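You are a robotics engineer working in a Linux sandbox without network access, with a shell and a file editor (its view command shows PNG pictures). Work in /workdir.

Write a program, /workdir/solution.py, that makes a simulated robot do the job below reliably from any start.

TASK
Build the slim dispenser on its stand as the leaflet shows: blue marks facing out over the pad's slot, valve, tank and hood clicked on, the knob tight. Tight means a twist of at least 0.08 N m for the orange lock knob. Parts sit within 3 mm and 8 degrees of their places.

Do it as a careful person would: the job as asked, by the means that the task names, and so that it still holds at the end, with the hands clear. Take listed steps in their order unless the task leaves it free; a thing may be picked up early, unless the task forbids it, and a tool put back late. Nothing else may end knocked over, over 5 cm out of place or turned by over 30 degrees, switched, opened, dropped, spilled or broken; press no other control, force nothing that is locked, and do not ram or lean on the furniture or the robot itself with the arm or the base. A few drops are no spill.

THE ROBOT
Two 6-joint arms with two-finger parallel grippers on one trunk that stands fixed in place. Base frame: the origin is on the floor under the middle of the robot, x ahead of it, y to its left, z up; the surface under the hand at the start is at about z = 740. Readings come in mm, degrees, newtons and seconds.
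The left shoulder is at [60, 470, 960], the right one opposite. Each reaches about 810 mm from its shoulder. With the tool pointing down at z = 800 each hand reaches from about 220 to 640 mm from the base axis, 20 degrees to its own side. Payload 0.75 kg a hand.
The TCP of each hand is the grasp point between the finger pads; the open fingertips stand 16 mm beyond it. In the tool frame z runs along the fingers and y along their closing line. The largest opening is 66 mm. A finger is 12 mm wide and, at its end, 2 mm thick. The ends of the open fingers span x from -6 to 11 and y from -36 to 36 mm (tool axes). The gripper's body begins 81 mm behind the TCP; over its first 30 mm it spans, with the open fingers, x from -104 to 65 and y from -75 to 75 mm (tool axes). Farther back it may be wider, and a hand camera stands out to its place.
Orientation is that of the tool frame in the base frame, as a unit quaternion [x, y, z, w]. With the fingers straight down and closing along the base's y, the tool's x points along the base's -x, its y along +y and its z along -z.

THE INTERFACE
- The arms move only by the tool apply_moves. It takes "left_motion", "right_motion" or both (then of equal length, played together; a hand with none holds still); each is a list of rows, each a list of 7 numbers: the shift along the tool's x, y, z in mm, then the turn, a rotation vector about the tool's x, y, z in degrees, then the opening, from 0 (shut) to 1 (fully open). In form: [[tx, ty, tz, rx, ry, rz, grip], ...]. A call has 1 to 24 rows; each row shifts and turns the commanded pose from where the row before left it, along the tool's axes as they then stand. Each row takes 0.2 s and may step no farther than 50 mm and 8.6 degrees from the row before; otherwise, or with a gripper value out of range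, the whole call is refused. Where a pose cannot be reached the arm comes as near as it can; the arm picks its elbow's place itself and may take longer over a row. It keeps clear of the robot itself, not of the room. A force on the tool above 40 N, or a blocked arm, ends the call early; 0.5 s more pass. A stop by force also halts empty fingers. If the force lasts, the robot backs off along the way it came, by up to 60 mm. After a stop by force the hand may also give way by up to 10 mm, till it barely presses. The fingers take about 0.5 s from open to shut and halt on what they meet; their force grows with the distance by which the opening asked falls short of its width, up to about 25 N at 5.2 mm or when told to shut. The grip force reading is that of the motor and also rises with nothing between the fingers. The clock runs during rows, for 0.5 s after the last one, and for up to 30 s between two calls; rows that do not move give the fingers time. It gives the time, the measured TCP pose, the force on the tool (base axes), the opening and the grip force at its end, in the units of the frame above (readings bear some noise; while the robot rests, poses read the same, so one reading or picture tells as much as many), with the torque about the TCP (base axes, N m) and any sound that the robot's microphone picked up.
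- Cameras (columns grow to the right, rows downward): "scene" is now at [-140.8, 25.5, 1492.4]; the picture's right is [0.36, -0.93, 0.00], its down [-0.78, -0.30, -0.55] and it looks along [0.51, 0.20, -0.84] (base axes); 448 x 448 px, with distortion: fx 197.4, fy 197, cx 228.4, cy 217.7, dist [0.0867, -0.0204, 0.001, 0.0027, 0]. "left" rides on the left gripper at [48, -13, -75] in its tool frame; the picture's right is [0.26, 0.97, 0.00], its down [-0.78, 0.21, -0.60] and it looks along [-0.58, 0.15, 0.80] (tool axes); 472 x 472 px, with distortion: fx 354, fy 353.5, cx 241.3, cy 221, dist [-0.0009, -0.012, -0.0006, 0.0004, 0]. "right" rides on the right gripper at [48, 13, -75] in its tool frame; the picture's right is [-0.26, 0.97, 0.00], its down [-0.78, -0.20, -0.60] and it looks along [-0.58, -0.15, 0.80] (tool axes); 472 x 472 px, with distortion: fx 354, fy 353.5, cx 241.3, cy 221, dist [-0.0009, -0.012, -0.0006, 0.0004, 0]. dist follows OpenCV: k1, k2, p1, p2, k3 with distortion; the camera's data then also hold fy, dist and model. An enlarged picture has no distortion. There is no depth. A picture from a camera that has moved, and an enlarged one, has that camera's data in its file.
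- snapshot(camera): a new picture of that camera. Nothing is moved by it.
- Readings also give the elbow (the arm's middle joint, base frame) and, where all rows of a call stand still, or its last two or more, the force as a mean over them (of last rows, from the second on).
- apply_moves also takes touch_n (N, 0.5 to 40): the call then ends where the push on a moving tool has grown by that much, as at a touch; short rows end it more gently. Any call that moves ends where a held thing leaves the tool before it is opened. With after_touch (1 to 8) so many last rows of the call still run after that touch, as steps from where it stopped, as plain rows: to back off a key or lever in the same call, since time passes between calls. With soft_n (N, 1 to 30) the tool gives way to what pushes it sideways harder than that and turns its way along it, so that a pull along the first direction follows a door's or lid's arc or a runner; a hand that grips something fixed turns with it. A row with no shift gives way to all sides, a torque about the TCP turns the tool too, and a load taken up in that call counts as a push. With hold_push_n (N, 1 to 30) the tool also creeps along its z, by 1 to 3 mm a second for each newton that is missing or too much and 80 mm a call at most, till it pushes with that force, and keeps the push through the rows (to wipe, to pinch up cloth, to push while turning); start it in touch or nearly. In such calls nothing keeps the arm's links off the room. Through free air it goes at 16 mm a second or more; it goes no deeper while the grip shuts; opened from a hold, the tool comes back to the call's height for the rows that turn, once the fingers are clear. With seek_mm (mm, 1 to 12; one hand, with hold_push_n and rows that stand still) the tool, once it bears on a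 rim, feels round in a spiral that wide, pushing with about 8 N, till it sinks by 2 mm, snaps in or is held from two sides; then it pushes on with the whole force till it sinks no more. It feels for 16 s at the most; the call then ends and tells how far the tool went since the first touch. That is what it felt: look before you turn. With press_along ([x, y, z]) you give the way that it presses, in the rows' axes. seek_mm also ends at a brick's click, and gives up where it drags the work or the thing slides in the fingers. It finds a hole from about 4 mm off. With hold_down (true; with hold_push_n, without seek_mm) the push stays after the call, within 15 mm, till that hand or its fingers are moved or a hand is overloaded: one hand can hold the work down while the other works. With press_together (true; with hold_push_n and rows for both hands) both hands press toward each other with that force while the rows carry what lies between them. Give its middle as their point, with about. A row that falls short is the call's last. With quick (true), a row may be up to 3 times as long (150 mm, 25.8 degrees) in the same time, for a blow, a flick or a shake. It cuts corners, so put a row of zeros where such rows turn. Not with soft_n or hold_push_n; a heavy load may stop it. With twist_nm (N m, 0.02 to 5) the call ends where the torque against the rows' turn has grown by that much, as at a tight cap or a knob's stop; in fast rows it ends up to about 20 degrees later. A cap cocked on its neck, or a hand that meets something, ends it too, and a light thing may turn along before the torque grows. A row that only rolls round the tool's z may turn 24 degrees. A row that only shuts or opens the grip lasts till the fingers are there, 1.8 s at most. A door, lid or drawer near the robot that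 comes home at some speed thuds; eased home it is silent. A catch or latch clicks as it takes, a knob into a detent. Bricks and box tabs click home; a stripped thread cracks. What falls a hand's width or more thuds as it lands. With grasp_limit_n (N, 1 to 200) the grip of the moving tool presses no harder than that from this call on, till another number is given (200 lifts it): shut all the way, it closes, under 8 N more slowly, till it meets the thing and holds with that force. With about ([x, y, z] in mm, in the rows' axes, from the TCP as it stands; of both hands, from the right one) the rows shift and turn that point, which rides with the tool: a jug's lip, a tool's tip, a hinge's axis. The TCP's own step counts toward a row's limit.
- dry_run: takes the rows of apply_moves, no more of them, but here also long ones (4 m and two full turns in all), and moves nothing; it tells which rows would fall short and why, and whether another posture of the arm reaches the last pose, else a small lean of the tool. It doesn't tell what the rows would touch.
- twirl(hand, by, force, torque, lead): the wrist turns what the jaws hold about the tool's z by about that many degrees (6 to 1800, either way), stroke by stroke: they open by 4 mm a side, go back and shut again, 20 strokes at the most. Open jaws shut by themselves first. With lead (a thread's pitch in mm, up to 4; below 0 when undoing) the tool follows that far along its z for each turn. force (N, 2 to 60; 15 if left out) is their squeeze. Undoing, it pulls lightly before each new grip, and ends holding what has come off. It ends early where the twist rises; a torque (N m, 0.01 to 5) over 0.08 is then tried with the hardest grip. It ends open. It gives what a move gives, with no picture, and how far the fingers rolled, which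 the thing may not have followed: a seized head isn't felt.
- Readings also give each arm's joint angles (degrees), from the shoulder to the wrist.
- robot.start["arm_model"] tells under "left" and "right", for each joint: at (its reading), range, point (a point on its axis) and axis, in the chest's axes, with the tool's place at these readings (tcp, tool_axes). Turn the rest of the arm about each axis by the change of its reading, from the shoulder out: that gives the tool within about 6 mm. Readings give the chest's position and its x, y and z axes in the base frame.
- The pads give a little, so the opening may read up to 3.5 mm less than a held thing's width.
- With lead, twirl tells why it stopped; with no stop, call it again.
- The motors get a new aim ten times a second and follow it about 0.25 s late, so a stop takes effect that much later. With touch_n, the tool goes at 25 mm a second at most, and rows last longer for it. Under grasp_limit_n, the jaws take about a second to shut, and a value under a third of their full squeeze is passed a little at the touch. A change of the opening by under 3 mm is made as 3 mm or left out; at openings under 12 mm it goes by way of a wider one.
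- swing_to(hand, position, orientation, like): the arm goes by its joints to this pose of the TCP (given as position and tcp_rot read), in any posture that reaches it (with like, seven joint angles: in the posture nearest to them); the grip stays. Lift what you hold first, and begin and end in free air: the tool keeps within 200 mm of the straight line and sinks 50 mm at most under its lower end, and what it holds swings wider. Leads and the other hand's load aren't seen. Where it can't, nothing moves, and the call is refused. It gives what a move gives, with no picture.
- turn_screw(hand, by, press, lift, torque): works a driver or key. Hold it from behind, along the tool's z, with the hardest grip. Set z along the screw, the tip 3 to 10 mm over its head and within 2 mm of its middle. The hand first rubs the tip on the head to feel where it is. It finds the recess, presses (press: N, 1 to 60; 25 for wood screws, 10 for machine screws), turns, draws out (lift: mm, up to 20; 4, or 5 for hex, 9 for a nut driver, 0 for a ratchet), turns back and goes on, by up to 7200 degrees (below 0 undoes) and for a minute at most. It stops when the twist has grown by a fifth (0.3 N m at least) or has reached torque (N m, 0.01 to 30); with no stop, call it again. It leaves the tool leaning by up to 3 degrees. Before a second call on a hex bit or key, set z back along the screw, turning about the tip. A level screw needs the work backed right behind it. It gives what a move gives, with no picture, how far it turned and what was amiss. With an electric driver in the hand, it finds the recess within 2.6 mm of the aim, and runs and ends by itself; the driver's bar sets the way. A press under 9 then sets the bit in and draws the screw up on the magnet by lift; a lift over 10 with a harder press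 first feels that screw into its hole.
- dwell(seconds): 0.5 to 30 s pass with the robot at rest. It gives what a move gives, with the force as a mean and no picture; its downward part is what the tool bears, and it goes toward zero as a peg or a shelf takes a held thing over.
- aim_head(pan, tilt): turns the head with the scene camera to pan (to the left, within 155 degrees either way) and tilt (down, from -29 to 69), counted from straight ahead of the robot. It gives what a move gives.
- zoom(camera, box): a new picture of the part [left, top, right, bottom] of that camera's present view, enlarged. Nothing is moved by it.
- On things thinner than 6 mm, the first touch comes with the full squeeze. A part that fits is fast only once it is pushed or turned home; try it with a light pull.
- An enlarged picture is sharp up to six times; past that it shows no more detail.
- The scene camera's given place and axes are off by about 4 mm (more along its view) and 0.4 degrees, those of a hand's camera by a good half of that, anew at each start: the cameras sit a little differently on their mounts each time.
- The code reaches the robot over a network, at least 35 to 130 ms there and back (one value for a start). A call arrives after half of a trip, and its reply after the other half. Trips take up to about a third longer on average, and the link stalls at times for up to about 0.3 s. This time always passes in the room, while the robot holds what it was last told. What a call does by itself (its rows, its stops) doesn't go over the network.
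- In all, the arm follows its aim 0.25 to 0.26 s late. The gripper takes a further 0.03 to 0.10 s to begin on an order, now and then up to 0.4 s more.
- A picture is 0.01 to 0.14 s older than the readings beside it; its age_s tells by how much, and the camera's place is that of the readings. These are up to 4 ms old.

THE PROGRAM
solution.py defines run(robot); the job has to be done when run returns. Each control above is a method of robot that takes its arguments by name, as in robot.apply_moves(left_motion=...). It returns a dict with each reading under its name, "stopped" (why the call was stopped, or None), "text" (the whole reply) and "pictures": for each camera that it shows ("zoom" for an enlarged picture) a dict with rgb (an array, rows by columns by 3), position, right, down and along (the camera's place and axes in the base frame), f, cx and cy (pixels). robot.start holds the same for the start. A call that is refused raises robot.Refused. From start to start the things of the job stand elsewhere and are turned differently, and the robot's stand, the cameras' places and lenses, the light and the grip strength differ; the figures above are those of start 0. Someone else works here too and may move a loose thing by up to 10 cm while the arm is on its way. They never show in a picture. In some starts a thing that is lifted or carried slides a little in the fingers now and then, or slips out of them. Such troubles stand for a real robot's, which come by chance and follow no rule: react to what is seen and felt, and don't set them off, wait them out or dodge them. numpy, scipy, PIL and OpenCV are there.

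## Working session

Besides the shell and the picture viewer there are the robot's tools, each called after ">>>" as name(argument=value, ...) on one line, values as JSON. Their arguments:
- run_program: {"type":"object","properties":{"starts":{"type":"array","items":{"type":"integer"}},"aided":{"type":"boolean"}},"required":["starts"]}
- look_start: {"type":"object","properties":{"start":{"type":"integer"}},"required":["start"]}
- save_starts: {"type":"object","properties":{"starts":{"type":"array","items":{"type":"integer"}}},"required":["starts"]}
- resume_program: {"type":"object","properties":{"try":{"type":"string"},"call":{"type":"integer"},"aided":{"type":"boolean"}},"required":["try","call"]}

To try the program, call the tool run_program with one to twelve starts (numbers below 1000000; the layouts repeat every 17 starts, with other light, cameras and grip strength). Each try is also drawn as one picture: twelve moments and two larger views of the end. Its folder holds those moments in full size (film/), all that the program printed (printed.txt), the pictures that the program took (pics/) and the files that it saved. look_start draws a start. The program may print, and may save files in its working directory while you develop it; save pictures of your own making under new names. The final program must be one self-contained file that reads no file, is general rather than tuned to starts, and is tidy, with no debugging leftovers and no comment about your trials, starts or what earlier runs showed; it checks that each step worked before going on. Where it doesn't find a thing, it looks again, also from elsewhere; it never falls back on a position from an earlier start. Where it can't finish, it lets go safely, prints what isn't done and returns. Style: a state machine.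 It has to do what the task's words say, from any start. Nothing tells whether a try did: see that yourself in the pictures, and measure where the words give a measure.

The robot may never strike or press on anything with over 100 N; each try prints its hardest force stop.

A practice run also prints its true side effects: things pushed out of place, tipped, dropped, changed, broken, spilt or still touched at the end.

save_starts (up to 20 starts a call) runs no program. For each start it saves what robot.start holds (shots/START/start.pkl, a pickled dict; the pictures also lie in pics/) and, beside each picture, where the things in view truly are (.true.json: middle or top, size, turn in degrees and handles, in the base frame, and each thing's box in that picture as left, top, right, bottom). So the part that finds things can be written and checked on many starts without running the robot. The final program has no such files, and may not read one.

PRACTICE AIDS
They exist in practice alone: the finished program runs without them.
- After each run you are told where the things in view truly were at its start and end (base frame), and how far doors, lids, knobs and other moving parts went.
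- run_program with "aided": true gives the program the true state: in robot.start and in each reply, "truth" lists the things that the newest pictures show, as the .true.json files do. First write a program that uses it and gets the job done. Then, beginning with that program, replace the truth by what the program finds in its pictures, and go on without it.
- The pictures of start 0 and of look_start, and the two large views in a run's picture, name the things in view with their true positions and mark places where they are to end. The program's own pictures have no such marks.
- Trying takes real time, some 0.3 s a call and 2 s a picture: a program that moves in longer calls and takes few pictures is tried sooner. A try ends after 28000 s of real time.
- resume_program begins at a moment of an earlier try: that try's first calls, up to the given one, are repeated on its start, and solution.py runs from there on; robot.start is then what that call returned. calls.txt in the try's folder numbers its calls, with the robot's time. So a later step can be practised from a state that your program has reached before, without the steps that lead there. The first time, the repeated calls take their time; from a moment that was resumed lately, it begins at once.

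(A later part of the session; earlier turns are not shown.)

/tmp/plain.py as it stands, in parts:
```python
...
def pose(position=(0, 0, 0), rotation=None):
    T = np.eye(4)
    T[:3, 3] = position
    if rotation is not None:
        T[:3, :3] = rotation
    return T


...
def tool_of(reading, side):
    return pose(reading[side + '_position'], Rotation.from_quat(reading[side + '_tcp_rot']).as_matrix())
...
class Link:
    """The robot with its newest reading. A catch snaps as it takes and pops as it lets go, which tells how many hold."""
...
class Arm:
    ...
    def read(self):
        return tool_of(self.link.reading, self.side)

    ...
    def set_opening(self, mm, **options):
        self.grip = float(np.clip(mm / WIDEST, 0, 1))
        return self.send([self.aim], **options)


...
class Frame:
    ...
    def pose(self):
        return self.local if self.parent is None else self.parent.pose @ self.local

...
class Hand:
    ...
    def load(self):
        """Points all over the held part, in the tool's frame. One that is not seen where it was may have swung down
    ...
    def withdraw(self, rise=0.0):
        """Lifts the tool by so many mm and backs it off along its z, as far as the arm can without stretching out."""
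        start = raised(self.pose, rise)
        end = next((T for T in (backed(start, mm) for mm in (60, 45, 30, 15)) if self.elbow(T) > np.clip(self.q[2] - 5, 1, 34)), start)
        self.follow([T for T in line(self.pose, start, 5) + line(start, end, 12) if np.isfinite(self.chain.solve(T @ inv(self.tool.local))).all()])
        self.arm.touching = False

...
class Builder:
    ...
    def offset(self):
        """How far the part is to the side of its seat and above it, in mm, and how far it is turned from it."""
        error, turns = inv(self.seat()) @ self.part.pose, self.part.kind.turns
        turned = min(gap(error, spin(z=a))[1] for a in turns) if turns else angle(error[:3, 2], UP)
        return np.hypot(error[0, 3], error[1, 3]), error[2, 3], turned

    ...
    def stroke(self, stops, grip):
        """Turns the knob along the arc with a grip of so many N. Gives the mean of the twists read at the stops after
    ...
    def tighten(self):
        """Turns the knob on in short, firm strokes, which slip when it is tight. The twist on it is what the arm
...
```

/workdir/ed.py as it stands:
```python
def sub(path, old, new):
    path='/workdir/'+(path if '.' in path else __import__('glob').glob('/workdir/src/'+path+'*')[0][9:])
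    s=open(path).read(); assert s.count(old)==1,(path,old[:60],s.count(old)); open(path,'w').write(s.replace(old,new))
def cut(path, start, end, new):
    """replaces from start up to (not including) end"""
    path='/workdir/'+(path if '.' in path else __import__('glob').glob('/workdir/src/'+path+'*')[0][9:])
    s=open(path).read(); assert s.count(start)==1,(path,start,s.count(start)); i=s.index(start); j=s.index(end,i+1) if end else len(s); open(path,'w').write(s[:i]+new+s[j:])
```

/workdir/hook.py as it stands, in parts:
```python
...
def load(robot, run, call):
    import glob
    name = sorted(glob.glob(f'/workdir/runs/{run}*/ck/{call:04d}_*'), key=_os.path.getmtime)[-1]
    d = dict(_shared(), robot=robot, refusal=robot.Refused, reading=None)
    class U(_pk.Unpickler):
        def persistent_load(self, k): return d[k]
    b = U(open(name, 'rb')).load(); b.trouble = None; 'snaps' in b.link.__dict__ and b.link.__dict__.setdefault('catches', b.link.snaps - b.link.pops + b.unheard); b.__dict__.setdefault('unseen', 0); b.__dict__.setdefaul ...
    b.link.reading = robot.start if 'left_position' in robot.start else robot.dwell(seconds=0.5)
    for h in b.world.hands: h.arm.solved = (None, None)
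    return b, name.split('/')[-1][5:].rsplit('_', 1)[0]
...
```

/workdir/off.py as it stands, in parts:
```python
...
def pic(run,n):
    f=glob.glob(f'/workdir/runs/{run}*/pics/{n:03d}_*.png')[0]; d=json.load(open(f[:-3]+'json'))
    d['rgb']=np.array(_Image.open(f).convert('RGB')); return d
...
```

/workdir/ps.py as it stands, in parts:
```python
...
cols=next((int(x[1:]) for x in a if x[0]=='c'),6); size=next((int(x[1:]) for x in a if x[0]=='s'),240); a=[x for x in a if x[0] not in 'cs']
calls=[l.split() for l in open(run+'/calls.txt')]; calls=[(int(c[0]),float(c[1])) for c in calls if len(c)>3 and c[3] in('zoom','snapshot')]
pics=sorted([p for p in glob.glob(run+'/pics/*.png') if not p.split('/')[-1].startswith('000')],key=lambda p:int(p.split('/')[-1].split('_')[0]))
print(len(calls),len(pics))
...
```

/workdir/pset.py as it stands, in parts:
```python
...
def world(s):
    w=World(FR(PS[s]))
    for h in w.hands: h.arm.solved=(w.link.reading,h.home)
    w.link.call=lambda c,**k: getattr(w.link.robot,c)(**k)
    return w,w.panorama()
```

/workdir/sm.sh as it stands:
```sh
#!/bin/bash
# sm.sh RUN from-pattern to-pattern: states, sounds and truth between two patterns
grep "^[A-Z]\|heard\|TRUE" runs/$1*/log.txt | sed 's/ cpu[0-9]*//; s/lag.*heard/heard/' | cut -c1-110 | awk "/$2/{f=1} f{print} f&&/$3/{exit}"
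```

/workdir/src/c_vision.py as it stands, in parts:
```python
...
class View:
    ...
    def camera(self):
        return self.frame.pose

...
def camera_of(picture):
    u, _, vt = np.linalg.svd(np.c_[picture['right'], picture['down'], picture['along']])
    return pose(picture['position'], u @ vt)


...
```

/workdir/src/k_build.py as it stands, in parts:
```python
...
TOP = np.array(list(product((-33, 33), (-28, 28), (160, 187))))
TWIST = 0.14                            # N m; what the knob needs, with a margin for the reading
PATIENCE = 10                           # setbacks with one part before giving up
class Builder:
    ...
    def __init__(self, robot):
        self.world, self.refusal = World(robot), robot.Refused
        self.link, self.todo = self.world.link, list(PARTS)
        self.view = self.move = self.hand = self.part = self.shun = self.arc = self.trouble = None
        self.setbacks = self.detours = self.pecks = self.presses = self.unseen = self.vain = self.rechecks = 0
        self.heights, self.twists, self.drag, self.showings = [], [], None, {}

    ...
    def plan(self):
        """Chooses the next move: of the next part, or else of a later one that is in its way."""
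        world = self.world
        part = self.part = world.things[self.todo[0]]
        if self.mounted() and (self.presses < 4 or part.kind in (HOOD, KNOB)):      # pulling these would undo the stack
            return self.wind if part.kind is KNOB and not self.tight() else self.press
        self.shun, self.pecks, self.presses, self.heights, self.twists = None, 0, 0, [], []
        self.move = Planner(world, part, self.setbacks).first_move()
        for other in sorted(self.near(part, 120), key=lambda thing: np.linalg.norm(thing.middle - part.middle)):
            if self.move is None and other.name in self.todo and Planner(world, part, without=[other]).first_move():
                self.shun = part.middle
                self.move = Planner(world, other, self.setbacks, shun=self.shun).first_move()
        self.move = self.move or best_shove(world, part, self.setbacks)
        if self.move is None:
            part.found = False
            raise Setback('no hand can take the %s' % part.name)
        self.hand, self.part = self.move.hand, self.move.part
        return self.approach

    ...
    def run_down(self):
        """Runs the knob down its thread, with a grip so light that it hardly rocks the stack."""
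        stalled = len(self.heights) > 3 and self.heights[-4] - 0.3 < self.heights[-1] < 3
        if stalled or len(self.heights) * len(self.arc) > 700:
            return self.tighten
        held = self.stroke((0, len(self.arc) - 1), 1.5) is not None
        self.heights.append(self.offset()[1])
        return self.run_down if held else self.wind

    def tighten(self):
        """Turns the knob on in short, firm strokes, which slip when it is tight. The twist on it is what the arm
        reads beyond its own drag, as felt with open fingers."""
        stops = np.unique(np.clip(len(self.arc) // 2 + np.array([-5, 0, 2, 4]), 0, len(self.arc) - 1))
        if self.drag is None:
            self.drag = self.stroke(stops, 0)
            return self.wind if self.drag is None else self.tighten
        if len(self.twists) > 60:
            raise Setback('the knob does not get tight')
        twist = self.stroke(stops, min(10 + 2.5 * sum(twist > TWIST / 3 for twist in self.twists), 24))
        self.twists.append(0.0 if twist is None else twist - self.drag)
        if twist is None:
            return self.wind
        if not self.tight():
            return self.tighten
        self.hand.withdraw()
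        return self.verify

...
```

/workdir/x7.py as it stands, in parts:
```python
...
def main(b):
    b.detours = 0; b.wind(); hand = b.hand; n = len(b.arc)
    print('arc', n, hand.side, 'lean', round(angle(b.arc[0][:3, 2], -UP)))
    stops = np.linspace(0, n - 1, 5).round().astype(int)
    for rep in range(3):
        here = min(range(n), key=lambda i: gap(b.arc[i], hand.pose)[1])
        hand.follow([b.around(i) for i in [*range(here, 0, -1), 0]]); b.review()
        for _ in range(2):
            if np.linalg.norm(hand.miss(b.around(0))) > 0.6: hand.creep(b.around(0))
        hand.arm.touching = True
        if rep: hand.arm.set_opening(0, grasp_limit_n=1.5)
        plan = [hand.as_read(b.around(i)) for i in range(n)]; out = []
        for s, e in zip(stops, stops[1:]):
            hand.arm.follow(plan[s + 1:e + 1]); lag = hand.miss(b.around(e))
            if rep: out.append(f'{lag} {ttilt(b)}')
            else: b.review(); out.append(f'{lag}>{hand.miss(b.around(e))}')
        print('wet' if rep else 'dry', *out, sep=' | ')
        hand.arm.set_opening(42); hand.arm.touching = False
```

```bash
cd /workdir; cat > e1.py <<'EOF'
from ed import *
sub('k', """        the first, or None where the fingers lost hold.\"\"\"""", """        the first, or None where the fingers lost hold. Shut beside the knob, they would fling the stack by opening.\"\"\"""")
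sub('k', """                hand.arm.set_opening(42)
                hand.withdraw()
                return None
""", """                if hand.width > HOLDS['knob'][0] - 4:
                    hand.arm.set_opening(42)
                hand.withdraw()
                return None
""")
cut('k', """        \"\"\"Runs the knob down its thread,""", """    def tighten(self):""", '''        """Runs the knob down most of its thread, with a grip so light that it hardly rocks the stack. These long
        strokes would squeeze it out of the fingers once it has come to its stop."""
        heights, sweep = self.heights, (len(self.arc) - 1) * 5 / 360 * PITCH
        nearly = self.wound + sweep > PROUD['knob'] - 0.5 and heights[0] - heights[-1] > 3.5
        stalled = len(heights) > 3 and heights[-4] - 0.3 < heights[-1] < 3
        if nearly or stalled or self.wound > 1.5 * PROUD['knob']:
            return self.tighten
        held = self.stroke((0, len(self.arc) - 1), 1.5) is not None
        heights.append(self.offset()[1])
        self.wound += sweep if held else sweep / 2
        return self.run_down if held else self.wind

''')
sub('k', """TWIST = 0.14  """, """PITCH = 1.0                             # of the knob's thread
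TWIST = 0.14  """)
sub('k', "self.heights, self.twists, self.drag, self.showings = [], [], None, {}", "self.wound, self.heights, self.twists, self.drag, self.showings = 0.0, [], [], None, {}")
sub('k', "self.shun, self.pecks, self.presses, self.heights, self.twists = None, 0, 0, [], []", "self.shun, self.pecks, self.presses, self.wound, self.heights, self.twists = None, 0, 0, 0.0, [], []")
sub('hook.py', "b.__dict__.setdefault('vain', 0);", "b.__dict__.setdefault('vain', 0); b.__dict__.setdefault('detours', 0); b.__dict__.setdefault('wound', 0.0);")
EOF
python e1.py; ./mk.sh; cat src/f_belief.py
```

```text
# --------------------------------------------------------------------------- what is known, and how well

def lever(arm):
    """Carries a shift and turn over to a point that lies `arm` away."""
    M = np.eye(6)
    M[:3, 3:] = np.radians(np.cross(arm, np.eye(3)))
    return M


def spread(mm, degrees):
    return np.diag(np.r_[np.ones(3) * mm, np.ones(3) * degrees] ** 2)


class Belief:
    """One Kalman filter over the errors of all frames: cameras, joints, tools and things."""

    def __init__(self):
        self.frames, self.cover = [], np.zeros((0, 0))

    def enrol(self, frame, cover):
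        self.frames.append(frame)
        self.cover = np.pad(self.cover, (0, 6))
        self.cover[-6:, -6:] = cover
        return slice(len(self.cover) - 6, len(self.cover))

    def slopes(self, frame, pivot):
        """How a frame shifts and turns at the pivot with each of the errors."""
        J = np.zeros((6, len(self.cover)))
        while isinstance(frame, Frame):
            J[:, frame.slot] = frame.slopes(pivot)
            frame = frame.parent
        return J

    def between(self, frame, other, pivot):
        J = self.slopes(frame, pivot) - self.slopes(other, pivot)
        return J, J @ self.cover @ J.T

    def absorb(self, frame, view, shape, fit):
        """Takes in a fit of the shape that belongs to the frame."""
        middle = apply(fit.pose, shape.middle)
        ray, depth = unit(middle - view.eye), np.linalg.norm(middle - view.eye)
        floor = spread(0.15, np.degrees(0.15 / shape.radius))
        floor[:3, :3] += np.outer(ray, ray) * (0.12 * depth / shape.radius) ** 2
        damping = np.linalg.inv(np.eye(6) + fit.weight @ floor)
        weight, pull = damping @ fit.weight, damping @ fit.pull
        J, cover = self.between(frame, view.frame, middle)
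        gain = self.cover @ J.T @ np.linalg.inv(np.eye(6) + weight @ cover)
        seen, done = inv(view.camera) @ fit.pose, np.zeros(len(self.cover))
        for _ in range(3):
            step = gain @ (weight @ (change(shape, frame.pose, view.camera @ seen) + J @ done) + pull) - done
            for each in self.frames:
                each.correct(step[each.slot])
            done += step
        self.cover -= gain @ weight @ J @ self.cover
        self.cover = (self.cover + self.cover.T) / 2


class Frame:
    """A pose relative to a parent (None: the base frame) whose error the belief tracks, in its own axes."""

    def __init__(self, belief, local, parent, cover):
        self.belief, self.local, self.parent = belief, local, parent
        self.slot = belief.enrol(self, cover)

    @property
    def pose(self):
        return self.local if self.parent is None else self.parent.pose @ self.local

    def slopes(self, pivot):
        T = self.pose
        return lever(pivot - T[:3, 3]) @ np.kron(np.eye(2), T[:3, :3])

    def correct(self, step):
        self.local = self.local @ pose(step[:3], turn(step[3:]))

    def loosen(self, cover, pivot):
        """Adds doubt, given in the base frame's axes about the pivot."""
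        own = np.linalg.inv(self.slopes(pivot))
        self.belief.cover[self.slot, self.slot] += own @ cover @ own.T

    def fade(self, share):
        self.belief.cover[self.slot] *= share
        self.belief.cover[:, self.slot] *= share

    def hang_on(self, parent):
        """Makes the frame go along with another parent from now on."""
        T, belief = self.pose, self.belief
        rows = np.linalg.solve(self.slopes(T[:3, 3]), belief.between(self, parent, T[:3, 3])[0])
        belief.cover[self.slot] = rows @ belief.cover
        belief.cover[:, self.slot] = belief.cover @ rows.T
        self.parent, self.local = parent, T if parent is None else inv(parent.pose) @ T


class Joints(Frame):
    """The tool as the joint readings place it, once each joint's own offset is added. The fingertips are off by only
    some mm, so the offsets of shoulder and elbow are small, and that of the waist tends to make up for the forearm's."""

    DOUBT = np.diag([1.0, 0.45, 0.55, 0.0, 1.8, 3.2]) ** 2 + np.outer(*[[-1.0, 0, 0, 3.3, 0, 0]] * 2)

    def __init__(self, belief, arm):
        super().__init__(belief, None, None, self.DOUBT)
        self.arm, self.offsets, self.known = arm, np.zeros(6), (None, None)

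    @property
    def pose(self):
        q = self.arm.q + self.offsets
        if not np.array_equal(q, self.known[0]):
            self.known = q, self.arm.chain.tool(q)
        return self.known[1]

    def slopes(self, pivot):
        return lever(pivot - self.pose[:3, 3]) @ self.arm.chain.jacobian(self.arm.q + self.offsets)

    def correct(self, step):
        self.offsets = self.offsets + step

    def distrust(self):
        """Forgets how well the offsets were known."""
        self.fade(0.0)
        self.belief.cover[self.slot, self.slot] = 0.6 * self.DOUBT


class Thing(Frame):
    def __init__(self, belief, name, kind):
        super().__init__(belief, np.eye(4), None, np.zeros((6, 6)))
        self.name, self.kind, self.shape, self.found = name, kind, kind.shape, False
        self.misses = 0                 # the number of views in a row that should have shown it and did not
        self.scores = {}                # how well it last fitted in each camera
        self.sure = 0.0                 # how clearly it has been seen which way round it lies; 1 settles that

    @property
    def middle(self):
        return apply(self.pose, self.shape.middle)

    @property
    def corners(self):
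        low, high = self.shape.low, self.shape.high
        return apply(self.pose, [(x, y, z) for x in (low[0], high[0]) for y in (low[1], high[1]) for z in (low[2], high[2])])

    def put(self, T, cover, parent=None):
        """Forgets what was known and starts anew from this pose."""
        self.parent, self.local, self.found = parent, T if parent is None else inv(parent.pose) @ T, True
        self.misses = 0
        self.fade(0.0)
        self.loosen(cover, self.middle)

    def lose(self, T):
        """Gives the thing up for lost, with the pose that it last had."""
        self.put(T, spread(0, 0))
        self.found = False
```

>>> run_program(starts=[145,148], aided=true)

```text
start 145: the program ran to its end; ended at 975 s after 761 calls; force stops 0; side effects: none; picture: runs/082_start145/film.png
truly, at the start (base frame, mm): white nozzle middle [439.0, -43.0, 760.0], turned -172.0 degrees; blue pump middle [375.0, -150.0, 784.0], turned -90.0 degrees; grey push pad middle [485.0, -105.0, 775.0], turned -90.0 degrees; yellow strainer middle [313.0, -133.0, 758.0], turned -160.0 degrees; red valve middle [375.0, -200.0, 776.0], turned -90.0 degrees; dispenser tank body middle [320.0, 21.0, 768.0], turned -67.0 degrees; tank hood middle [427.0, 175.0, 757.0], turned 107.0 degrees; orange lock knob middle [347.0, 181.0, 747.0], turned 20.0 degrees; dispenser leaflet middle [654.0, -47.0, 873.0], turned -88.0 degrees
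truly, at the end (base frame, mm): grey push pad middle [429.0, 40.0, 807.0], turned -90.0 degrees; dispenser tank body middle [470.0, 40.0, 852.0], turned -91.0 degrees; tank hood middle [470.0, 40.0, 935.0], turned 89.0 degrees; orange lock knob middle [470.0, 40.0, 950.0], turned 125.0 degrees; blue cartridge middle [450.0, 520.0, 772.0], turned -90.0 degrees; chrome push cap middle [490.0, 690.0, 861.0], turned -90.0 degrees
truly, parts that move: light switch rocker turns from -7 (shut) to 7 (open) degrees: 7 at the start, 7 to 7 on the way, 7 at the end
The dispenser is built.
catches 3 twists [0.02, 0.04, 0.14, 0.1, 0.14, 0.19] strokes 15 9

start 148: the program ran to its end; ended at 1312 s after 1030 calls; force stops 0; side effects: none; picture: runs/082_start148/film.png
truly, at the start (base frame, mm): white nozzle middle [385.0, 29.0, 760.0], turned -54.0 degrees; blue pump middle [375.0, -100.0, 784.0], turned -90.0 degrees; grey push pad middle [485.0, -55.0, 775.0], turned -90.0 degrees; yellow strainer middle [293.0, 82.0, 758.0], turned -106.0 degrees; red valve middle [375.0, -150.0, 776.0], turned -90.0 degrees; dispenser tank body middle [467.0, 187.0, 768.0], turned 12.0 degrees; tank hood middle [325.0, 230.0, 757.0], turned -51.0 degrees; orange lock knob middle [448.0, 282.0, 747.0], turned -150.0 degrees; dispenser leaflet middle [695.0, 79.0, 873.0], turned -89.0 degrees
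truly, at the end (base frame, mm): white nozzle middle [470.0, 90.0, 782.0], turned -33.0 degrees; grey push pad middle [429.0, 90.0, 807.0], turned -90.0 degrees; yellow strainer middle [470.0, 90.0, 919.0], turned -164.0 degrees; dispenser tank body middle [470.0, 90.0, 852.0], turned -91.0 degrees; tank hood middle [470.0, 90.0, 935.0], turned -91.0 degrees; orange lock knob middle [470.0, 90.0, 950.0], turned -15.0 degrees; blue cartridge middle [450.0, 570.0, 772.0], turned -90.0 degrees
truly, parts that move: light switch rocker turns from -7 (shut) to 7 (open) degrees: 7 at the start, 7 to 7 on the way, 7 at the end
The dispenser is built.
catches 3 twists [0.03, 0.03, 0.08, 0.12, 0.15, 0.16] strokes 13 9
SETBACKS | carry:the knob slipped | verify:the knob does not go home | verify:the knob does not go home
```

```bash
cd /workdir; python ps.py 073_start145 425 562 2 c7 s220;  awk '$2>425 && $2<562' runs/073_start145/calls.txt | awk '{printf "%s:%s%s ", $1, int($2), substr($4,1,1)}'; echo; ./sm.sh 082_start148 "^WIND" "NOTHING" | grep -v "^   TRUE" | tail -42
```

```text
495 495
369:428a 370:428z 371:429z 372:430a 373:434a 374:434z 375:434z 376:436a 377:436z 378:437z 379:438a 380:438z 381:438z 382:440a 383:440z 384:440z 385:441a 386:442a 387:443a 388:444a 389:445a 390:445a 391:446a 392:447a 393:448a 394:448a 395:450a 396:450z 397:450z 398:451z 399:452a 400:453a 401:453z 402:454z 403:455a 404:455z 405:456z 406:457a 407:457z 408:458z 409:459a 410:459a 411:460a 412:461a 413:462a 414:463a 415:464a 416:464a 417:465a 418:466a 419:467a 420:468a 421:469a 422:470a 423:471a 424:471a 425:472a 426:474a 427:474z 428:475z 429:475z 430:476z 431:478a 432:480a 433:480z 434:482z 435:482z 436:484a 437:484z 438:486z 439:487z 440:489a 441:489z 442:491z 443:492z 444:493a 445:494a 446:494z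 447:496z 448:496z 449:497a 450:498a 451:499a 452:500a 453:501a 454:501a 455:502a 456:503a 457:504a 458:504z 459:505z 460:505z 461:505z 462:507a 463:509a 464:509z 465:509z 466:510z 467:512a 468:512z 469:512z 470:513z 471:514a 472:514z 473:516z 474:517z 475:518a 476:518z 477:520z 478:520z 479:522a 480:523a 481:523z 482:525z 483:526z 484:527a 485:528a 486:528a 487:529a 488:530a 489:531a 490:531z 491:534z 492:534z 493:535z 494:536a 495:537a 496:541a 497:543a 498:543z 499:551a 500:552a 501:552z 502:552z 503:553a 504:558a 505:558z 506:558z 507:559z 508:561a 
RUN_DOWN knob [0.7 5.1 0.5] 1 #748
RUN_DOWN knob [0.5 4.6 0.5] 1 #757
RUN_DOWN knob [0.6 4.3 0.4] 1 #766
RUN_DOWN knob [0.7 3.9 0.5] 1 #773
RUN_DOWN knob [0.6 3.4 0.4] 1 #782
RUN_DOWN knob [0.7 3.1 0.5] 1 #789
RUN_DOWN knob [0.7 2.8 0.5] 1 #798
RUN_DOWN knob [0.8 2.4 0.5] 1 #807
RUN_DOWN knob [0.8 2.  0.4] 1 #816
TIGHTEN [0.8 2.  0.4] None [] #816
TIGHTEN [1.4 1.4 0.5] 0.04328813868396784 [] #824
TIGHTEN [1.5 1.3 0.5] 0.04328813868396784 [0.02] #832
TIGHTEN [1.5 1.4 0.6] 0.04328813868396784 [0.01] #841
TIGHTEN [1.5 1.3 0.7] 0.04328813868396784 [0.01] #850
TIGHTEN [1.4 1.  0.6] 0.04328813868396784 [0.03] #859
TIGHTEN [1.5 1.  0.6] 0.04328813868396784 [0.03] #867
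TIGHTEN [1.5 0.9 0.7] 0.04328813868396784 [0.08] #876
TIGHTEN [1.5 0.8 0.6] 0.04328813868396784 [0.12] #883
TIGHTEN [1.5 0.8 0.6] 0.04328813868396784 [0.15] #892
VERIFY knob [1.5 0.8 0.7] 1 #902
PRESS knob [1.4 1.7 1. ] 1 #903
  t1182 l4 at[473.8  89.9 962.2] heard: snap 
VERIFY knob [1.4 1.7 1.5] 2 #919
PRESS knob [1.4 2.3 1.5] 2 #920
VERIFY knob [1.4 1.7 1.7] 2 #937
PRESS knob [1.4 2.3 1.6] 2 #938
VERIFY knob [1.5 1.8 1.6] 2 #955
PRESS knob [1.4 2.3 1.7] 2 #956
VERIFY knob [1.7 1.8 1.8] 2 #973
SETBACK the knob does not go home
RECOVER #974
SURVEY #974
PLAN #981
PRESS knob [1.1 1.4 1.7] 2 #981
VERIFY knob [1.4 1.6 1.6] 2 #998
SETBACK the knob does not go home
RECOVER #999
SURVEY #999
PLAN #1006
PRESS knob [1.  1.4 1.7] 2 #1006
VERIFY knob [1.3 1.5 1.7] 2 #1022
SURVEY #1023
```

View /tmp/a.png

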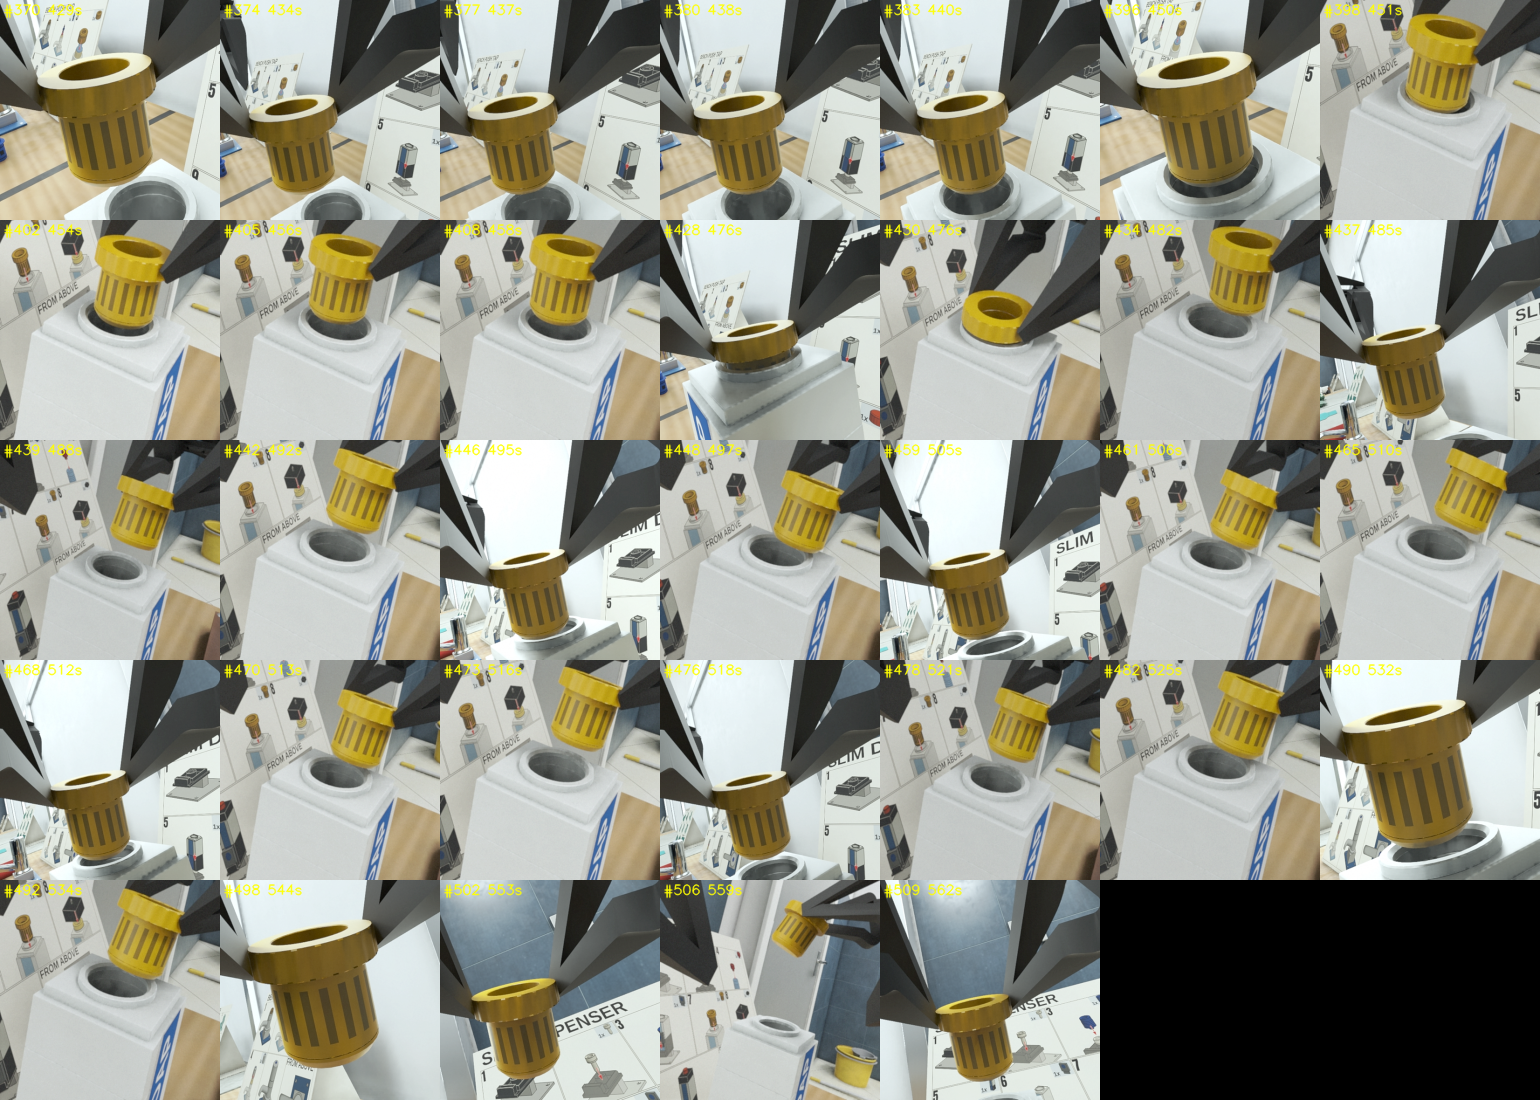

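```bash
cd /workdir; awk '/^APPROACH strainer/{f=1} f{print} f&&/^VERIFY/{exit}' runs/082_start145/log.txt | grep -v "^  t\|TRUE" | cut -c1-230 | tail -34; cat off.py; cat runs/073_start145/pics/$(ls runs/073_start145/pics | grep json | sed -n 200p)
```

```text
      132 True strainer s=0.71 p=1.00 v=1.00 d=[ 0.  0. -0.  0. -0.  0.]  seat[-0.2  1.2 54.1] [ -0.5   1.  -30.7] inhand[0.  0.  0.3] [-0.9  0.1 -1.4]
      132 True tank s=0.62 p=1.00 v=0.18 d=[-0.2 -0.2 -0.1 -0.2 -0.1 -0.3]  seat[-0.3  0.4  0.2] [ 0.1  0.2 -0.1]
      132 None stand 
      133 True tank s=0.77 p=1.00 v=0.65 d=[-0.2 -0.5 -0.7 -0.1 -0.3 -0.1]  seat[-0.3  0.4  0.2] [ 0.1  0.1 -0.1]
      133 True strainer s=0.59 p=0.94 v=0.93 d=[ 0.1 -0.3 -0.  -0.2 -0.4  0.1]  seat[ 0.1  1.1 54.1] [ -0.5   0.9 -30.5] inhand[0.  0.  0.3] [-1.   0.1 -1.4]
      133 None stand 
      134 True strainer s=0.70 p=1.00 v=1.00 d=[-0.1  0.2  0.1  0.1  0.1  0.2]  seat[-0.3 -0.5 43.2] [ -0.2   0.1 -32. ] inhand[0.1 0.  0.3] [-1.   0.1 -1.5]
      134 True tank s=0.64 p=1.00 v=0.20 d=[-0.4 -0.3  0.4 -0.1  0.2 -0.5]  seat[-0.3  0.4  0.2] [ 0.1  0.2 -0.1]
      134 None stand 
      135 True tank s=0.74 p=1.00 v=0.64 d=[ 0.5  1.3  1.3  0.2 -0.1  0.1]  seat[-0.3  0.4  0.2] [ 0.1  0.2 -0.1]
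      135 True strainer s=0.57 p=0.90 v=0.94 d=[ 0.  -1.2  0.5 -0.5  0.2  0.2]  seat[-0.  -0.6 42.9] [ -0.3   0.  -31.6] inhand[0.  0.  0.3] [-1.1  0.1 -1.6]
      135 None stand 
      136 True strainer s=0.70 p=0.98 v=1.00 d=[-0.2  0.3  0.1  0.2  0.2  0.1]  seat[-1.2  0.1 36.9] [  0.1   0.7 -31.9] inhand[0.1 0.  0.3] [-1.1  0.1 -1.7]
      136 True tank s=0.60 p=0.94 v=0.28 d=[ 0.1  0.2 -0.3 -0.1 -0.  -0.1]  seat[-0.3  0.4  0.2] [ 0.1  0.2 -0.1]
      136 None stand 
      137 True tank s=0.72 p=1.00 v=0.63 d=[ 0.1  0.7  0.2  0.1 -0.1  0. ]  seat[-0.3  0.4  0.2] [ 0.1  0.2 -0.1]
      137 True strainer s=0.60 p=0.87 v=0.93 d=[ 0.1 -0.4  0.4  0.2  0.2  0.2]  seat[-1.1 -0.1 37.2] [  0.1   0.8 -31.8] inhand[0.1 0.  0.3] [-1.1  0.1 -1.7]
      137 None stand 
      138 True strainer s=0.69 p=0.98 v=1.00 d=[-0.2  0.3  0.1  0.1  0.2 -0. ]  seat[-0.6 -0.7 31.7] [  0.4   1.1 -32.1] inhand[0.1 0.  0.2] [-1.1  0.2 -1.7]
      138 True tank s=0.62 p=0.81 v=0.33 d=[ 0.1  0.5 -0.1  0.1  0.  -0. ]  seat[-0.3  0.4  0.2] [ 0.1  0.2 -0.1]
      138 None stand 
      139 True tank s=0.69 p=0.96 v=0.56 d=[ 0.2  0.3 -0.3 -0.1 -0.1 -0. ]  seat[-0.3  0.4  0.2] [ 0.1  0.1 -0.1]
      139 True strainer s=0.55 p=0.92 v=0.93 d=[-0.4 -0.1  0.1 -0.2 -0.1 -0. ]  seat[-0.8 -0.9 31.8] [  0.3   1.1 -32.1] inhand[0.1 0.  0.2] [-1.1  0.1 -1.7]
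      139 None stand 
INSERT strainer [ 0.7 31.5  1. ] 2 cpu92 #353
      140 True strainer s=0.75 p=0.93 v=0.80 d=[-0.9  1.8  0.9  0.6  0.3  1. ]  seat[0.7 0.2 2.5] [ -0.   -0.  -31.2] inhand[ 1.  -0.1 -1.2] [-1.5  0.8 -2.4]
      141 True tank s=0.74 p=1.00 v=0.40 d=[ 0.3 -0.4  0.5  0.3  0.5 -0.2]  seat[-0.2  0.3  0.4] [ 0.2  0.2 -0.2]
      141 True strainer s=0.73 p=0.93 v=0.79 d=[-0.1  0.2  0.1 -0.   0.1 -0.2]  seat[0.2 0.7 2.1] [ -0.   -0.2 -31.3] inhand[ 1.  -0.1 -1.3] [-1.4  0.8 -2.3]
      141 None stand 
      142 True tank s=0.67 p=1.00 v=0.46 d=[ 0.2 -0.  -0.2  0.1  0.3 -0. ]  seat[-0.1  0.3  0.3] [ 0.2  0.3 -0.2]
      142 True strainer s=0.75 p=0.78 v=0.60 d=[ 0.4 -0.6 -0.8 -0.4  0.2 -0.2]  seat[ 0.8 -0.   1.5] [ -0.2  -0.2 -31.4] inhand[ 0.8 -0.1 -0.8] [-1.3  0.7 -2.3]
      142 None stand 
RELEASE strainer [0.2 1.2 0.6] 1 cpu93 #368
VERIFY strainer [0.2 1.2 0.6] 2 cpu93 #370
"""offline access to checkpoints: b = ck('037_start4', call)"""
import os,glob,sys
_src=''.join(open(f).read() for f in sorted(glob.glob('/workdir/src/*.py')))+open('/workdir/hook.py').read().replace("open('log.txt', 'w')","sys.stdout")
exec(compile(_src,'all','exec'))
class _R:
    Refused=RuntimeError
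def ck(run, call):
    name=sorted(glob.glob(f'/workdir/runs/{run}*/ck/{call:04d}_*'),key=os.path.getmtime)[-1]
    r=_R(); r.start=_pk.load(open(name.replace('/ck/','/ck/r'),'rb')) if os.path.exists(name.replace('/ck/','/ck/r')) else None
    d=dict(_shared(),robot=r,refusal=r.Refused,reading=None)
    class U(_pk.Unpickler):
        def persistent_load(self,k): return d[k]
    b=U(open(name,'rb')).load(); _B[0]=b; b.link.reading=r.start
    for h in b.world.hands: h.arm.solved=(b.link.reading, h.home) if r.start is None else (None,None)
    return b
import json
def pic(run,n):
    f=glob.glob(f'/workdir/runs/{run}*/pics/{n:03d}_*.png')[0]; d=json.load(open(f[:-3]+'json'))
    d['rgb']=np.array(_Image.open(f).convert('RGB')); return d
def pano(b,run,n): return View(joined([pic(run,k) for k in range(n,n+6)]),b.world.head.frame)
_Image.Image.save0=_Image.Image.save
def zpic(run,call):
    """the picture of the first zoom after that call"""
    d=glob.glob(f'/workdir/runs/{run}*')[0]
    k=sum('zoom' in l for l in open(d+'/calls.txt').read().split('\n')[:call])
    return pic(run,sorted(int(f.split('/')[-1].split('_')[0]) for f in glob.glob(d+'/pics/*_zoom.png'))[k])
def survey(run, call=None):
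    """builder and panorama of the survey at that checkpoint (default: the last one)"""
    if call is None:
        call = max(int(f.split('/')[-1][:4]) for f in glob.glob(f'/workdir/runs/{run}/ck/[0-9]*_survey_*'))
    name = glob.glob(f'/workdir/runs/{run}/ck/{call:04d}_survey*')[0]
    r=_R(); r.start=_pk.load(open(name.replace('/ck/','/ck/r'),'rb'))
    d=dict(_shared(),robot=r,refusal=r.Refused,reading=None)
    class U(_pk.Unpickler):
        def persistent_load(self,k): return d[k]
    b=U(open(name,'rb')).load(); _B[0]=b; b.link.reading=r.start; b.now=''
    for h in b.world.hands: h.arm.solved=(b.link.reading,h.home); h.blockers=lambda own: []
    rows=open(f'/workdir/runs/{run}/calls.txt').read().split('\n')
    first=next(i for i in range(call,len(rows)) if all('zoom' in l for l in rows[i:i+6]))
    k=sum('zoom' in l for l in rows[:first])
    zs=sorted(int(f.split('/')[-1].split('_')[0]) for f in glob.glob(f'/workdir/runs/{run}/pics/*_zoom.png'))
    return b, View(joined([pic(run,n) for n in zs[k:k+6]]),b.world.head.frame)
{"position": [381.3, -84.7, 851.4], "right": [0.1288, 0.9694, 0.209], "down": [0.1038, -0.2227, 0.9693], "along": [0.9862, -0.1033, -0.1293], "f": 616.0, "cx": 252.4, "cy": 386.3, "age_s": 0.024}
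```

```bash
cd /workdir; sed -n 60,262p src/c_vision.py
```

```text
        ray = aside @ self.camera[:3, :2].T + self.camera[:3, 2]
        return ray / np.linalg.norm(ray, axis=-1, keepdims=True)

    def at_height(self, uv, z):
        ray = self.ray(uv)
        return self.eye + ray * (z - self.eye[2]) / np.minimum(ray[..., 2:], -0.01)

    def within(self, uv, margin=3):
        return ((uv > margin) & (uv < self.size - 1 - margin)).all(-1)

    def paint(self, name):
        if name not in self.maps:
            self.maps[name] = agreement(self.hsv, name)
        return self.maps[name]

    def colours(self, uv):
        u, v = uv.round().astype(int).T
        return self.hsv[v, u]

    def coarse(self, name):
        """A shrunken map with a blank border, of a paint or of the edges across one of eight directions."""
        if ('coarse', name) not in self.maps:
            found = self.edge_maps() if name not in PAINTS else {name: shrunk(self.paint(name))}
            self.maps.update({('coarse', key): np.pad(m, 200) for key, m in found.items()})
        return self.maps['coarse', name]

    def edge_maps(self):
        small = shrunk(np.sqrt(self.soft + 4) * 16)
        gx, gy = cv2.Sobel(small, cv2.CV_32F, 1, 0) / 8, cv2.Sobel(small, cv2.CV_32F, 0, 1) / 8
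        best = (gx ** 2 + gy ** 2).argmax(2)[..., None]
        gx, gy = np.take_along_axis(gx, best, 2)[..., 0], np.take_along_axis(gy, best, 2)[..., 0]
        power, way = gx ** 2 + gy ** 2, np.arctan2(gy, gx)
        power = power / (power + 4.0 ** 2)
        return {k: cv2.GaussianBlur(power * (np.cos(way - k * np.pi / 8) ** 6 - 0.22), (0, 0), 0.8) for k in range(8)}


def blocked(eye, points, blockers):
    """Which points lie behind any of the blockers, given as pairs of shape and pose."""
    hidden = np.zeros(len(points), bool)
    for shape, T in blockers:
        source, local = apply(inv(T), eye), apply(inv(T), points)
        rays = local - source
        share = np.clip(rays @ (shape.middle - source) / (rays ** 2).sum(1), 0, 1)
        near = ~hidden & (np.linalg.norm(source + share[:, None] * rays - shape.middle, axis=1) < shape.radius)
        if near.any():
            hidden[near] = shape.hides(source, local[near])
    return hidden


def shrunk(image):
    rows, columns = np.array(image.shape[:2]) // SHRINK
    return cv2.resize(image[:rows * SHRINK, :columns * SHRINK], (columns, rows), interpolation=cv2.INTER_AREA)


def camera_of(picture):
    u, _, vt = np.linalg.svd(np.c_[picture['right'], picture['down'], picture['along']])
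    return pose(picture['position'], u @ vt)


def joined(tiles):
    """One picture out of several enlarged parts of the same view."""
    f = np.mean([t['f'] for t in tiles])
    corners = np.array([[(0 - t['cx'], 0 - t['cy']), np.array(t['rgb'].shape[1::-1]) - (t['cx'], t['cy'])] for t in tiles])
    corners = corners * f / np.array([t['f'] for t in tiles])[:, None, None]
    low, high = corners[:, 0].min(0), corners[:, 1].max(0)
    rgb = np.zeros((*(high - low).astype(int)[::-1], 3), np.uint8)
    for tile, corner in zip(tiles, corners[:, 0]):
        cv2.warpAffine(tile['rgb'], np.c_[np.eye(2) * f / tile['f'], corner - low], rgb.shape[1::-1], rgb,
                       cv2.INTER_LINEAR, cv2.BORDER_TRANSPARENT)
    return dict(tiles[0], rgb=rgb, f=f, cx=-low[0], cy=-low[1])


# --------------------------------------------------------------------------- fitting shapes to pictures

class Trace:
    """The visible edges of a shape in one view, with the picture's edges found near them."""

    def __init__(self, view, shape, T, blockers=(), spacing=5.0, margin=3):
        eye = apply(inv(T), view.eye)
        depth = np.linalg.norm(eye - shape.middle)
        self.edges, self.shares = shape.edge_samples(eye, max(spacing * depth / view.f, shape.radius / 45))
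        points, ways = shape.on_edges(self.edges, self.shares)
        own = ~shape.hides(eye, points)
        keep = own & view.within(view.project(apply(T, points))[0], margin)
        keep[keep] = ~blocked(view.eye, apply(T, points[keep]), blockers)
        self.share_seen = keep.sum() / max(own.sum(), 1)
        self.view, self.points, self.ways = view, points[keep], ways[keep]
        self.edges, self.shares = self.edges[keep], self.shares[keep]
        self.place(T)

    def place(self, T):
        self.uv = self.view.project(apply(T, self.points))[0]
        along = self.view.project(apply(T, self.points + 0.1 * self.ways))[0] - self.uv
        self.along = along / np.maximum(np.linalg.norm(along, axis=1), 1e-9)[:, None]
        self.across = self.along[:, ::-1] * (1, -1)

    def search(self, reach, keep=4):
        """Finds the strongest steps in colour across each edge, up to `reach` pixels from it."""
        steps = np.arange(-reach - 2, reach + 3, dtype=float)
        grid = self.uv[:, None] + steps[None, :, None] * self.across[:, None]
        profile = sum(cv2.remap(self.view.soft, (grid + t * self.along[:, None]).astype(np.float32), None,
                                cv2.INTER_LINEAR, borderMode=cv2.BORDER_REPLICATE) for t in (-3, -1.5, 0, 1.5, 3)) / 5
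        slope = np.linalg.norm(profile[:, 2:] - profile[:, :-2], axis=2) / 2
        left, mid, right = slope[:, :-2], slope[:, 1:-1], slope[:, 2:]
        peaks = np.where((mid >= left) & (mid > right), mid, 0) * 8 / np.sqrt(profile[:, 2:-2].mean(2) + 4)
        best = np.argsort(-peaks, axis=1)[:, :keep]
        fine = (left - right) / np.minimum(2 * (left - 2 * mid + right), -1e-6)
        self.offsets = steps[2:-2][best] + np.clip(np.take_along_axis(fine, best, 1), -0.5, 0.5)
        height = np.take_along_axis(peaks, best, 1)
        self.strength = height ** 2 / (height ** 2 + 3.0 ** 2) * np.sqrt(height / np.maximum(height[:, :1], 1e-6))

    def errors(self, points, scale):
        """Signed distances in pixels from the projected points to the likeliest found edges, and their weights."""
        moved_by = np.einsum('ij,ij->i', self.view.project(points)[0] - self.uv, self.across)
        errors = self.offsets - moved_by[:, None]
        weights = self.strength / (1 + (errors / scale) ** 2) ** 2
        best = weights.argmax(1)[:, None]
        return np.take_along_axis(errors, best, 1)[:, 0], np.take_along_axis(weights, best, 1)[:, 0]

    def slopes(self, points, pivot):
        """Change of those distances per mm of shift and per degree of turn about the pivot."""
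        camera = self.view.camera
        local = apply(inv(camera), points)
        g = np.c_[self.across, -np.einsum('ij,ij->i', self.across, local[:, :2]) / local[:, 2]]
        g = (g * self.view.f / local[:, 2:]) @ camera[:3, :3].T
        return np.c_[g, np.radians(np.cross(points - pivot, g))]


def painted(view, shape, T, blockers, count=80):
    """Pixels that should show the shape's faces, with their paints."""
    points, paints = shape.face_samples(apply(inv(T), view.eye), count)
    points = apply(T, points)
    keep = ~blocked(view.eye, points, blockers)
    return view.project(points[keep])[0], paints[keep]


def change(shape, A, B):
    """Shift of the shape's middle and turn about it, from pose A to pose B."""
    return np.r_[apply(B, shape.middle) - apply(A, shape.middle), turn_of(B @ inv(A))]


def changed(shape, T, step):
    return pose(step[:3]) @ turned_about(T, apply(T, shape.middle), turn(step[3:]))


class Fit:
    """A shape's pose fitted to the edges in a view, starting at T. `cover` is the covariance of its change from
    the prior pose. `weight` and `pull` hold what the picture alone says, as a quadratic about the result."""

    def __init__(self, view, shape, T, cover, prior=None, blockers=(), reaches=(10, 6, 4, 2)):
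        prior = T if prior is None else prior
        stiffness = np.linalg.inv(cover + np.eye(6) * 1e-6)
        self.pose, self.score, self.likeness, self.share_seen = T, 0.0, 0.0, 0.0
        self.edges = self.paint = 0.0
        per_mm = view.f / view.project(apply(T, shape.middle))[1]
        for i, reach in enumerate(reaches):
            if i % 2 == 0:
                trace = Trace(view, shape, T, blockers)
            if len(trace.points) < 12:
                return
            trace.place(T)
            trace.search(reach)
            for scale in (0.8, 0.6, 0.4, 0.4):
                points = apply(T, trace.points)
                errors, weights = trace.errors(points, max(reach * scale, 0.25 * per_mm, 1.0))
                J = trace.slopes(points, apply(T, shape.middle))
                weights = weights / ((0.6 * reach) ** 2 + (0.3 * per_mm) ** 2)
                self.weight, pull = J.T @ (J * weights[:, None]), J.T @ (errors * weights)
                step = np.linalg.solve(stiffness + self.weight, pull - stiffness @ change(shape, prior, T))
                T, self.pull = changed(shape, T, step), pull - self.weight @ step
        self.pose, self.share_seen = T, trace.share_seen
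        self.edges = float(trace.errors(apply(T, trace.points), max(2.0, 0.45 * per_mm))[1].mean())
        spots, paints = painted(view, shape, T, blockers)
        inside = view.within(spots, 0)
        colours, paints = view.colours(spots[inside]), paints[inside]
        strict, self.paint = (sum(agreement(colours[paints == paint], paint, slack).sum() for paint in set(paints))
                              / max(len(paints), 1) for slack in (0.0, 1.0))
        self.score = self.edges * min(1.0, strict + 0.2)
        self.likeness = self.edges * min(1.0, self.paint + 0.4)


def slide(view, shape, T, reach_mm, blockers=(), count=3):
    """Slides the shape's edges and paints over the picture. Returns the best scores, each with the ray on which
    the shape's middle then lies."""
    uv, depth = view.project(apply(T, shape.middle))
    reach = int(min(reach_mm * view.f / depth / SHRINK, 60)) + 1
    trace = Trace(view, shape, T, blockers, 6.0, -reach * SHRINK // 2)
    spots, paints = painted(view, shape, T, blockers, 50)
    if len(trace.points) < 10 or not len(spots):
        return []
    ways = np.round(np.arctan2(trace.across[:, 1], trace.across[:, 0]) / np.pi * 8).astype(int) % 8
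    score = np.zeros((2 * reach + 1,) * 2, np.float32)
    for places, names, weight in ((trace.uv, ways, 1.0), (spots, paints, 0.5)):
        corners = np.round(np.clip(places + 0.5, -300, view.size + 300) / SHRINK - 0.5).astype(int) + 200 - reach
        for (u, v), name in zip(corners, names):
            score += view.coarse(name)[v:v + 2 * reach + 1, u:u + 2 * reach + 1] * (weight / len(names))
    found = []
    for _ in range(count):
        v, u = np.unravel_index(score.argmax(), score.shape)
        found.append((float(score[v, u]) * trace.share_seen ** 0.3, view.ray(uv + (np.array([u, v]) - reach) * SHRINK)))
        score[max(v - 3, 0):v + 4, max(u - 3, 0):u + 4] = -1
    return found
```

```bash
cd /workdir; ls runs/082_start145/ck | grep -v "^r" | grep strainer; cat > rp.py <<'EOF'
"""replay of a plain run's pictures on a checkpoint of a logged run of the same start"""
exec(open('off.py').read())
class Replay:
    def __init__(self, b, run):
        self.b=b; d=glob.glob(f'/workdir/runs/{run}*')[0]
        calls=[int(c[0]) for c in map(str.split,open(d+'/calls.txt')) if len(c)>3 and c[3] in('zoom','snapshot')]
        ps=sorted(int(p.split('/')[-1].split('_')[0]) for p in glob.glob(d+'/pics/*.png') if not p.split('/')[-1].startswith('000'))
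        self.n=dict(zip(calls,ps)); self.run=run; b.now=''; b.link.reading=dict(b.link.reading)
        self.mount={}
        for h in b.world.hands:
            s=1 if h.side=='right' else -1
            j=json.load(open(f'{d}/pics/000_{h.side}.json')); self.mount[h.side]=None
        Link.zoom=lambda link,camera,box: self.queue.pop(0)
    def who(self,p):
        c=np.array(p['position'])
        return None if c[2]>1400 else min(self.b.world.hands,key=lambda h: np.linalg.norm(h.camera.pose[:3,3]-c) if self.side is None else h.side!=self.side)
    def place(self,call,side,mount):
        p=pic(self.run,self.n[call]); T=camera_of(p)@inv(mount)
        r=dict(self.b.link.reading); r[side+'_position']=T[:3,3].tolist(); r[side+'_tcp_rot']=Rotation.from_matrix(T[:3,:3]).as_quat().tolist(); self.b.link.reading=r
    def feed(self,*calls): self.queue=[pic(self.run,self.n[c]) for c in calls]
def mounts(run):
    d=glob.glob(f'/workdir/runs/{run}*')[0]; f=sorted(glob.glob(d+'/ck/r*'))[0]
    out={}
    for side,s in (('left',-1),('right',1)):
        out[side]=None
    return out
EOF
python - <<'EOF'
import pickle,glob,json
exec(open('/workdir/off.py').read())
S=pickle.load(open(glob.glob('/workdir/shots/*/start.pkl')[0],'rb'))
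for side in ('left','right'): print(repr((inv(tool_of(S,side))@camera_of(S['pictures'][side])).round(4).tolist()))
R=Replay=None
d='/workdir/runs/073_start145'
calls=[int(c[0]) for c in map(str.split,open(d+'/calls.txt')) if len(c)>3 and c[3] in('zoom','snapshot')]
ps=sorted(int(p.split('/')[-1].split('_')[0]) for p in glob.glob(d+'/pics/*.png') if not p.split('/')[-1].startswith('000'))
for c,n in zip(calls,ps):
    if 355<c<450: print(c,pic('073_start145',n)['position'],end='; ')
EOF
```

```text
0311_survey_strainer.pkl
0320_approach_strainer.pkl
0320_plan_strainer.pkl
0335_carry_strainer.pkl
0340_align_strainer.pkl
0353_insert_strainer.pkl
0370_verify_strainer.pkl
[[0.2568, -0.777, -0.5748, 47.0038], [0.9665, 0.2062, 0.1531, -12.329], [-0.0004, -0.5948, 0.8039, -75.1814], [0.0, 0.0, 0.0, 1.0]]
[[-0.2562, -0.7759, -0.5764, 48.6918], [0.9666, -0.2057, -0.1527, 13.0455], [-0.0001, -0.5963, 0.8027, -74.4238], [0.0, 0.0, 0.0, 1.0]]
356 [449.1, -174.6, 853.9]; 358 [420.2, -173.1, 818.9]; 360 [405.0, -171.4, 809.1]; 362 [396.4, -170.9, 802.5]; 366 [392.3, -170.3, 799.5]; 368 [391.8, -169.7, 833.3]; 370 [409.5, -44.4, 1017.8]; 371 [409.4, -44.1, 1017.9]; 374 [409.2, -43.3, 1018.6]; 375 [405.2, 232.0, 1033.9]; 377 [420.0, -38.2, 1002.5]; 378 [405.4, 231.8, 1034.1]; 380 [421.4, -38.4, 998.2]; 381 [405.5, 231.6, 1034.2]; 383 [422.3, -39.6, 992.1]; 384 [405.7, 231.4, 1034.5]; 396 [423.2, -38.6, 985.8]; 397 [423.2, -38.5, 985.7]; 398 [405.9, 230.7, 1034.7]; 401 [422.7, -45.2, 986.3]; 402 [406.0, 230.6, 1034.7]; 404 [419.2, -38.6, 993.2]; 405 [406.0, 230.4, 1034.7]; 407 [417.5, -36.3, 994.3]; 408 [406.0, 230.4, 1034.6]; 427 [417.0, -35.7, 961.3]; 428 [417.1, -35.4, 961.7]; 429 [406.1, 229.7, 1034.1]; 430 [406.1, 229.7, 1034.1]; 433 [414.1, -47.6, 991.9]; 434 [406.1, 229.6, 1034.0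]; 435 [406.1, 229.6, 1034.0]; 437 [409.6, -44.1, 975.8]; 438 [406.1, 229.5, 1033.9]; 439 [406.1, 229.5, 1033.9]; 441 [411.7, -55.5, 966.7]; 442 [406.2, 229.4, 1033.9]; 443 [406.2, 229.4, 1033.9]; 446 [404.2, -56.9, 959.0]; 447 [406.1, 229.4, 1033.8]; 448 [406.1, 229.4, 1033.8]; 
```

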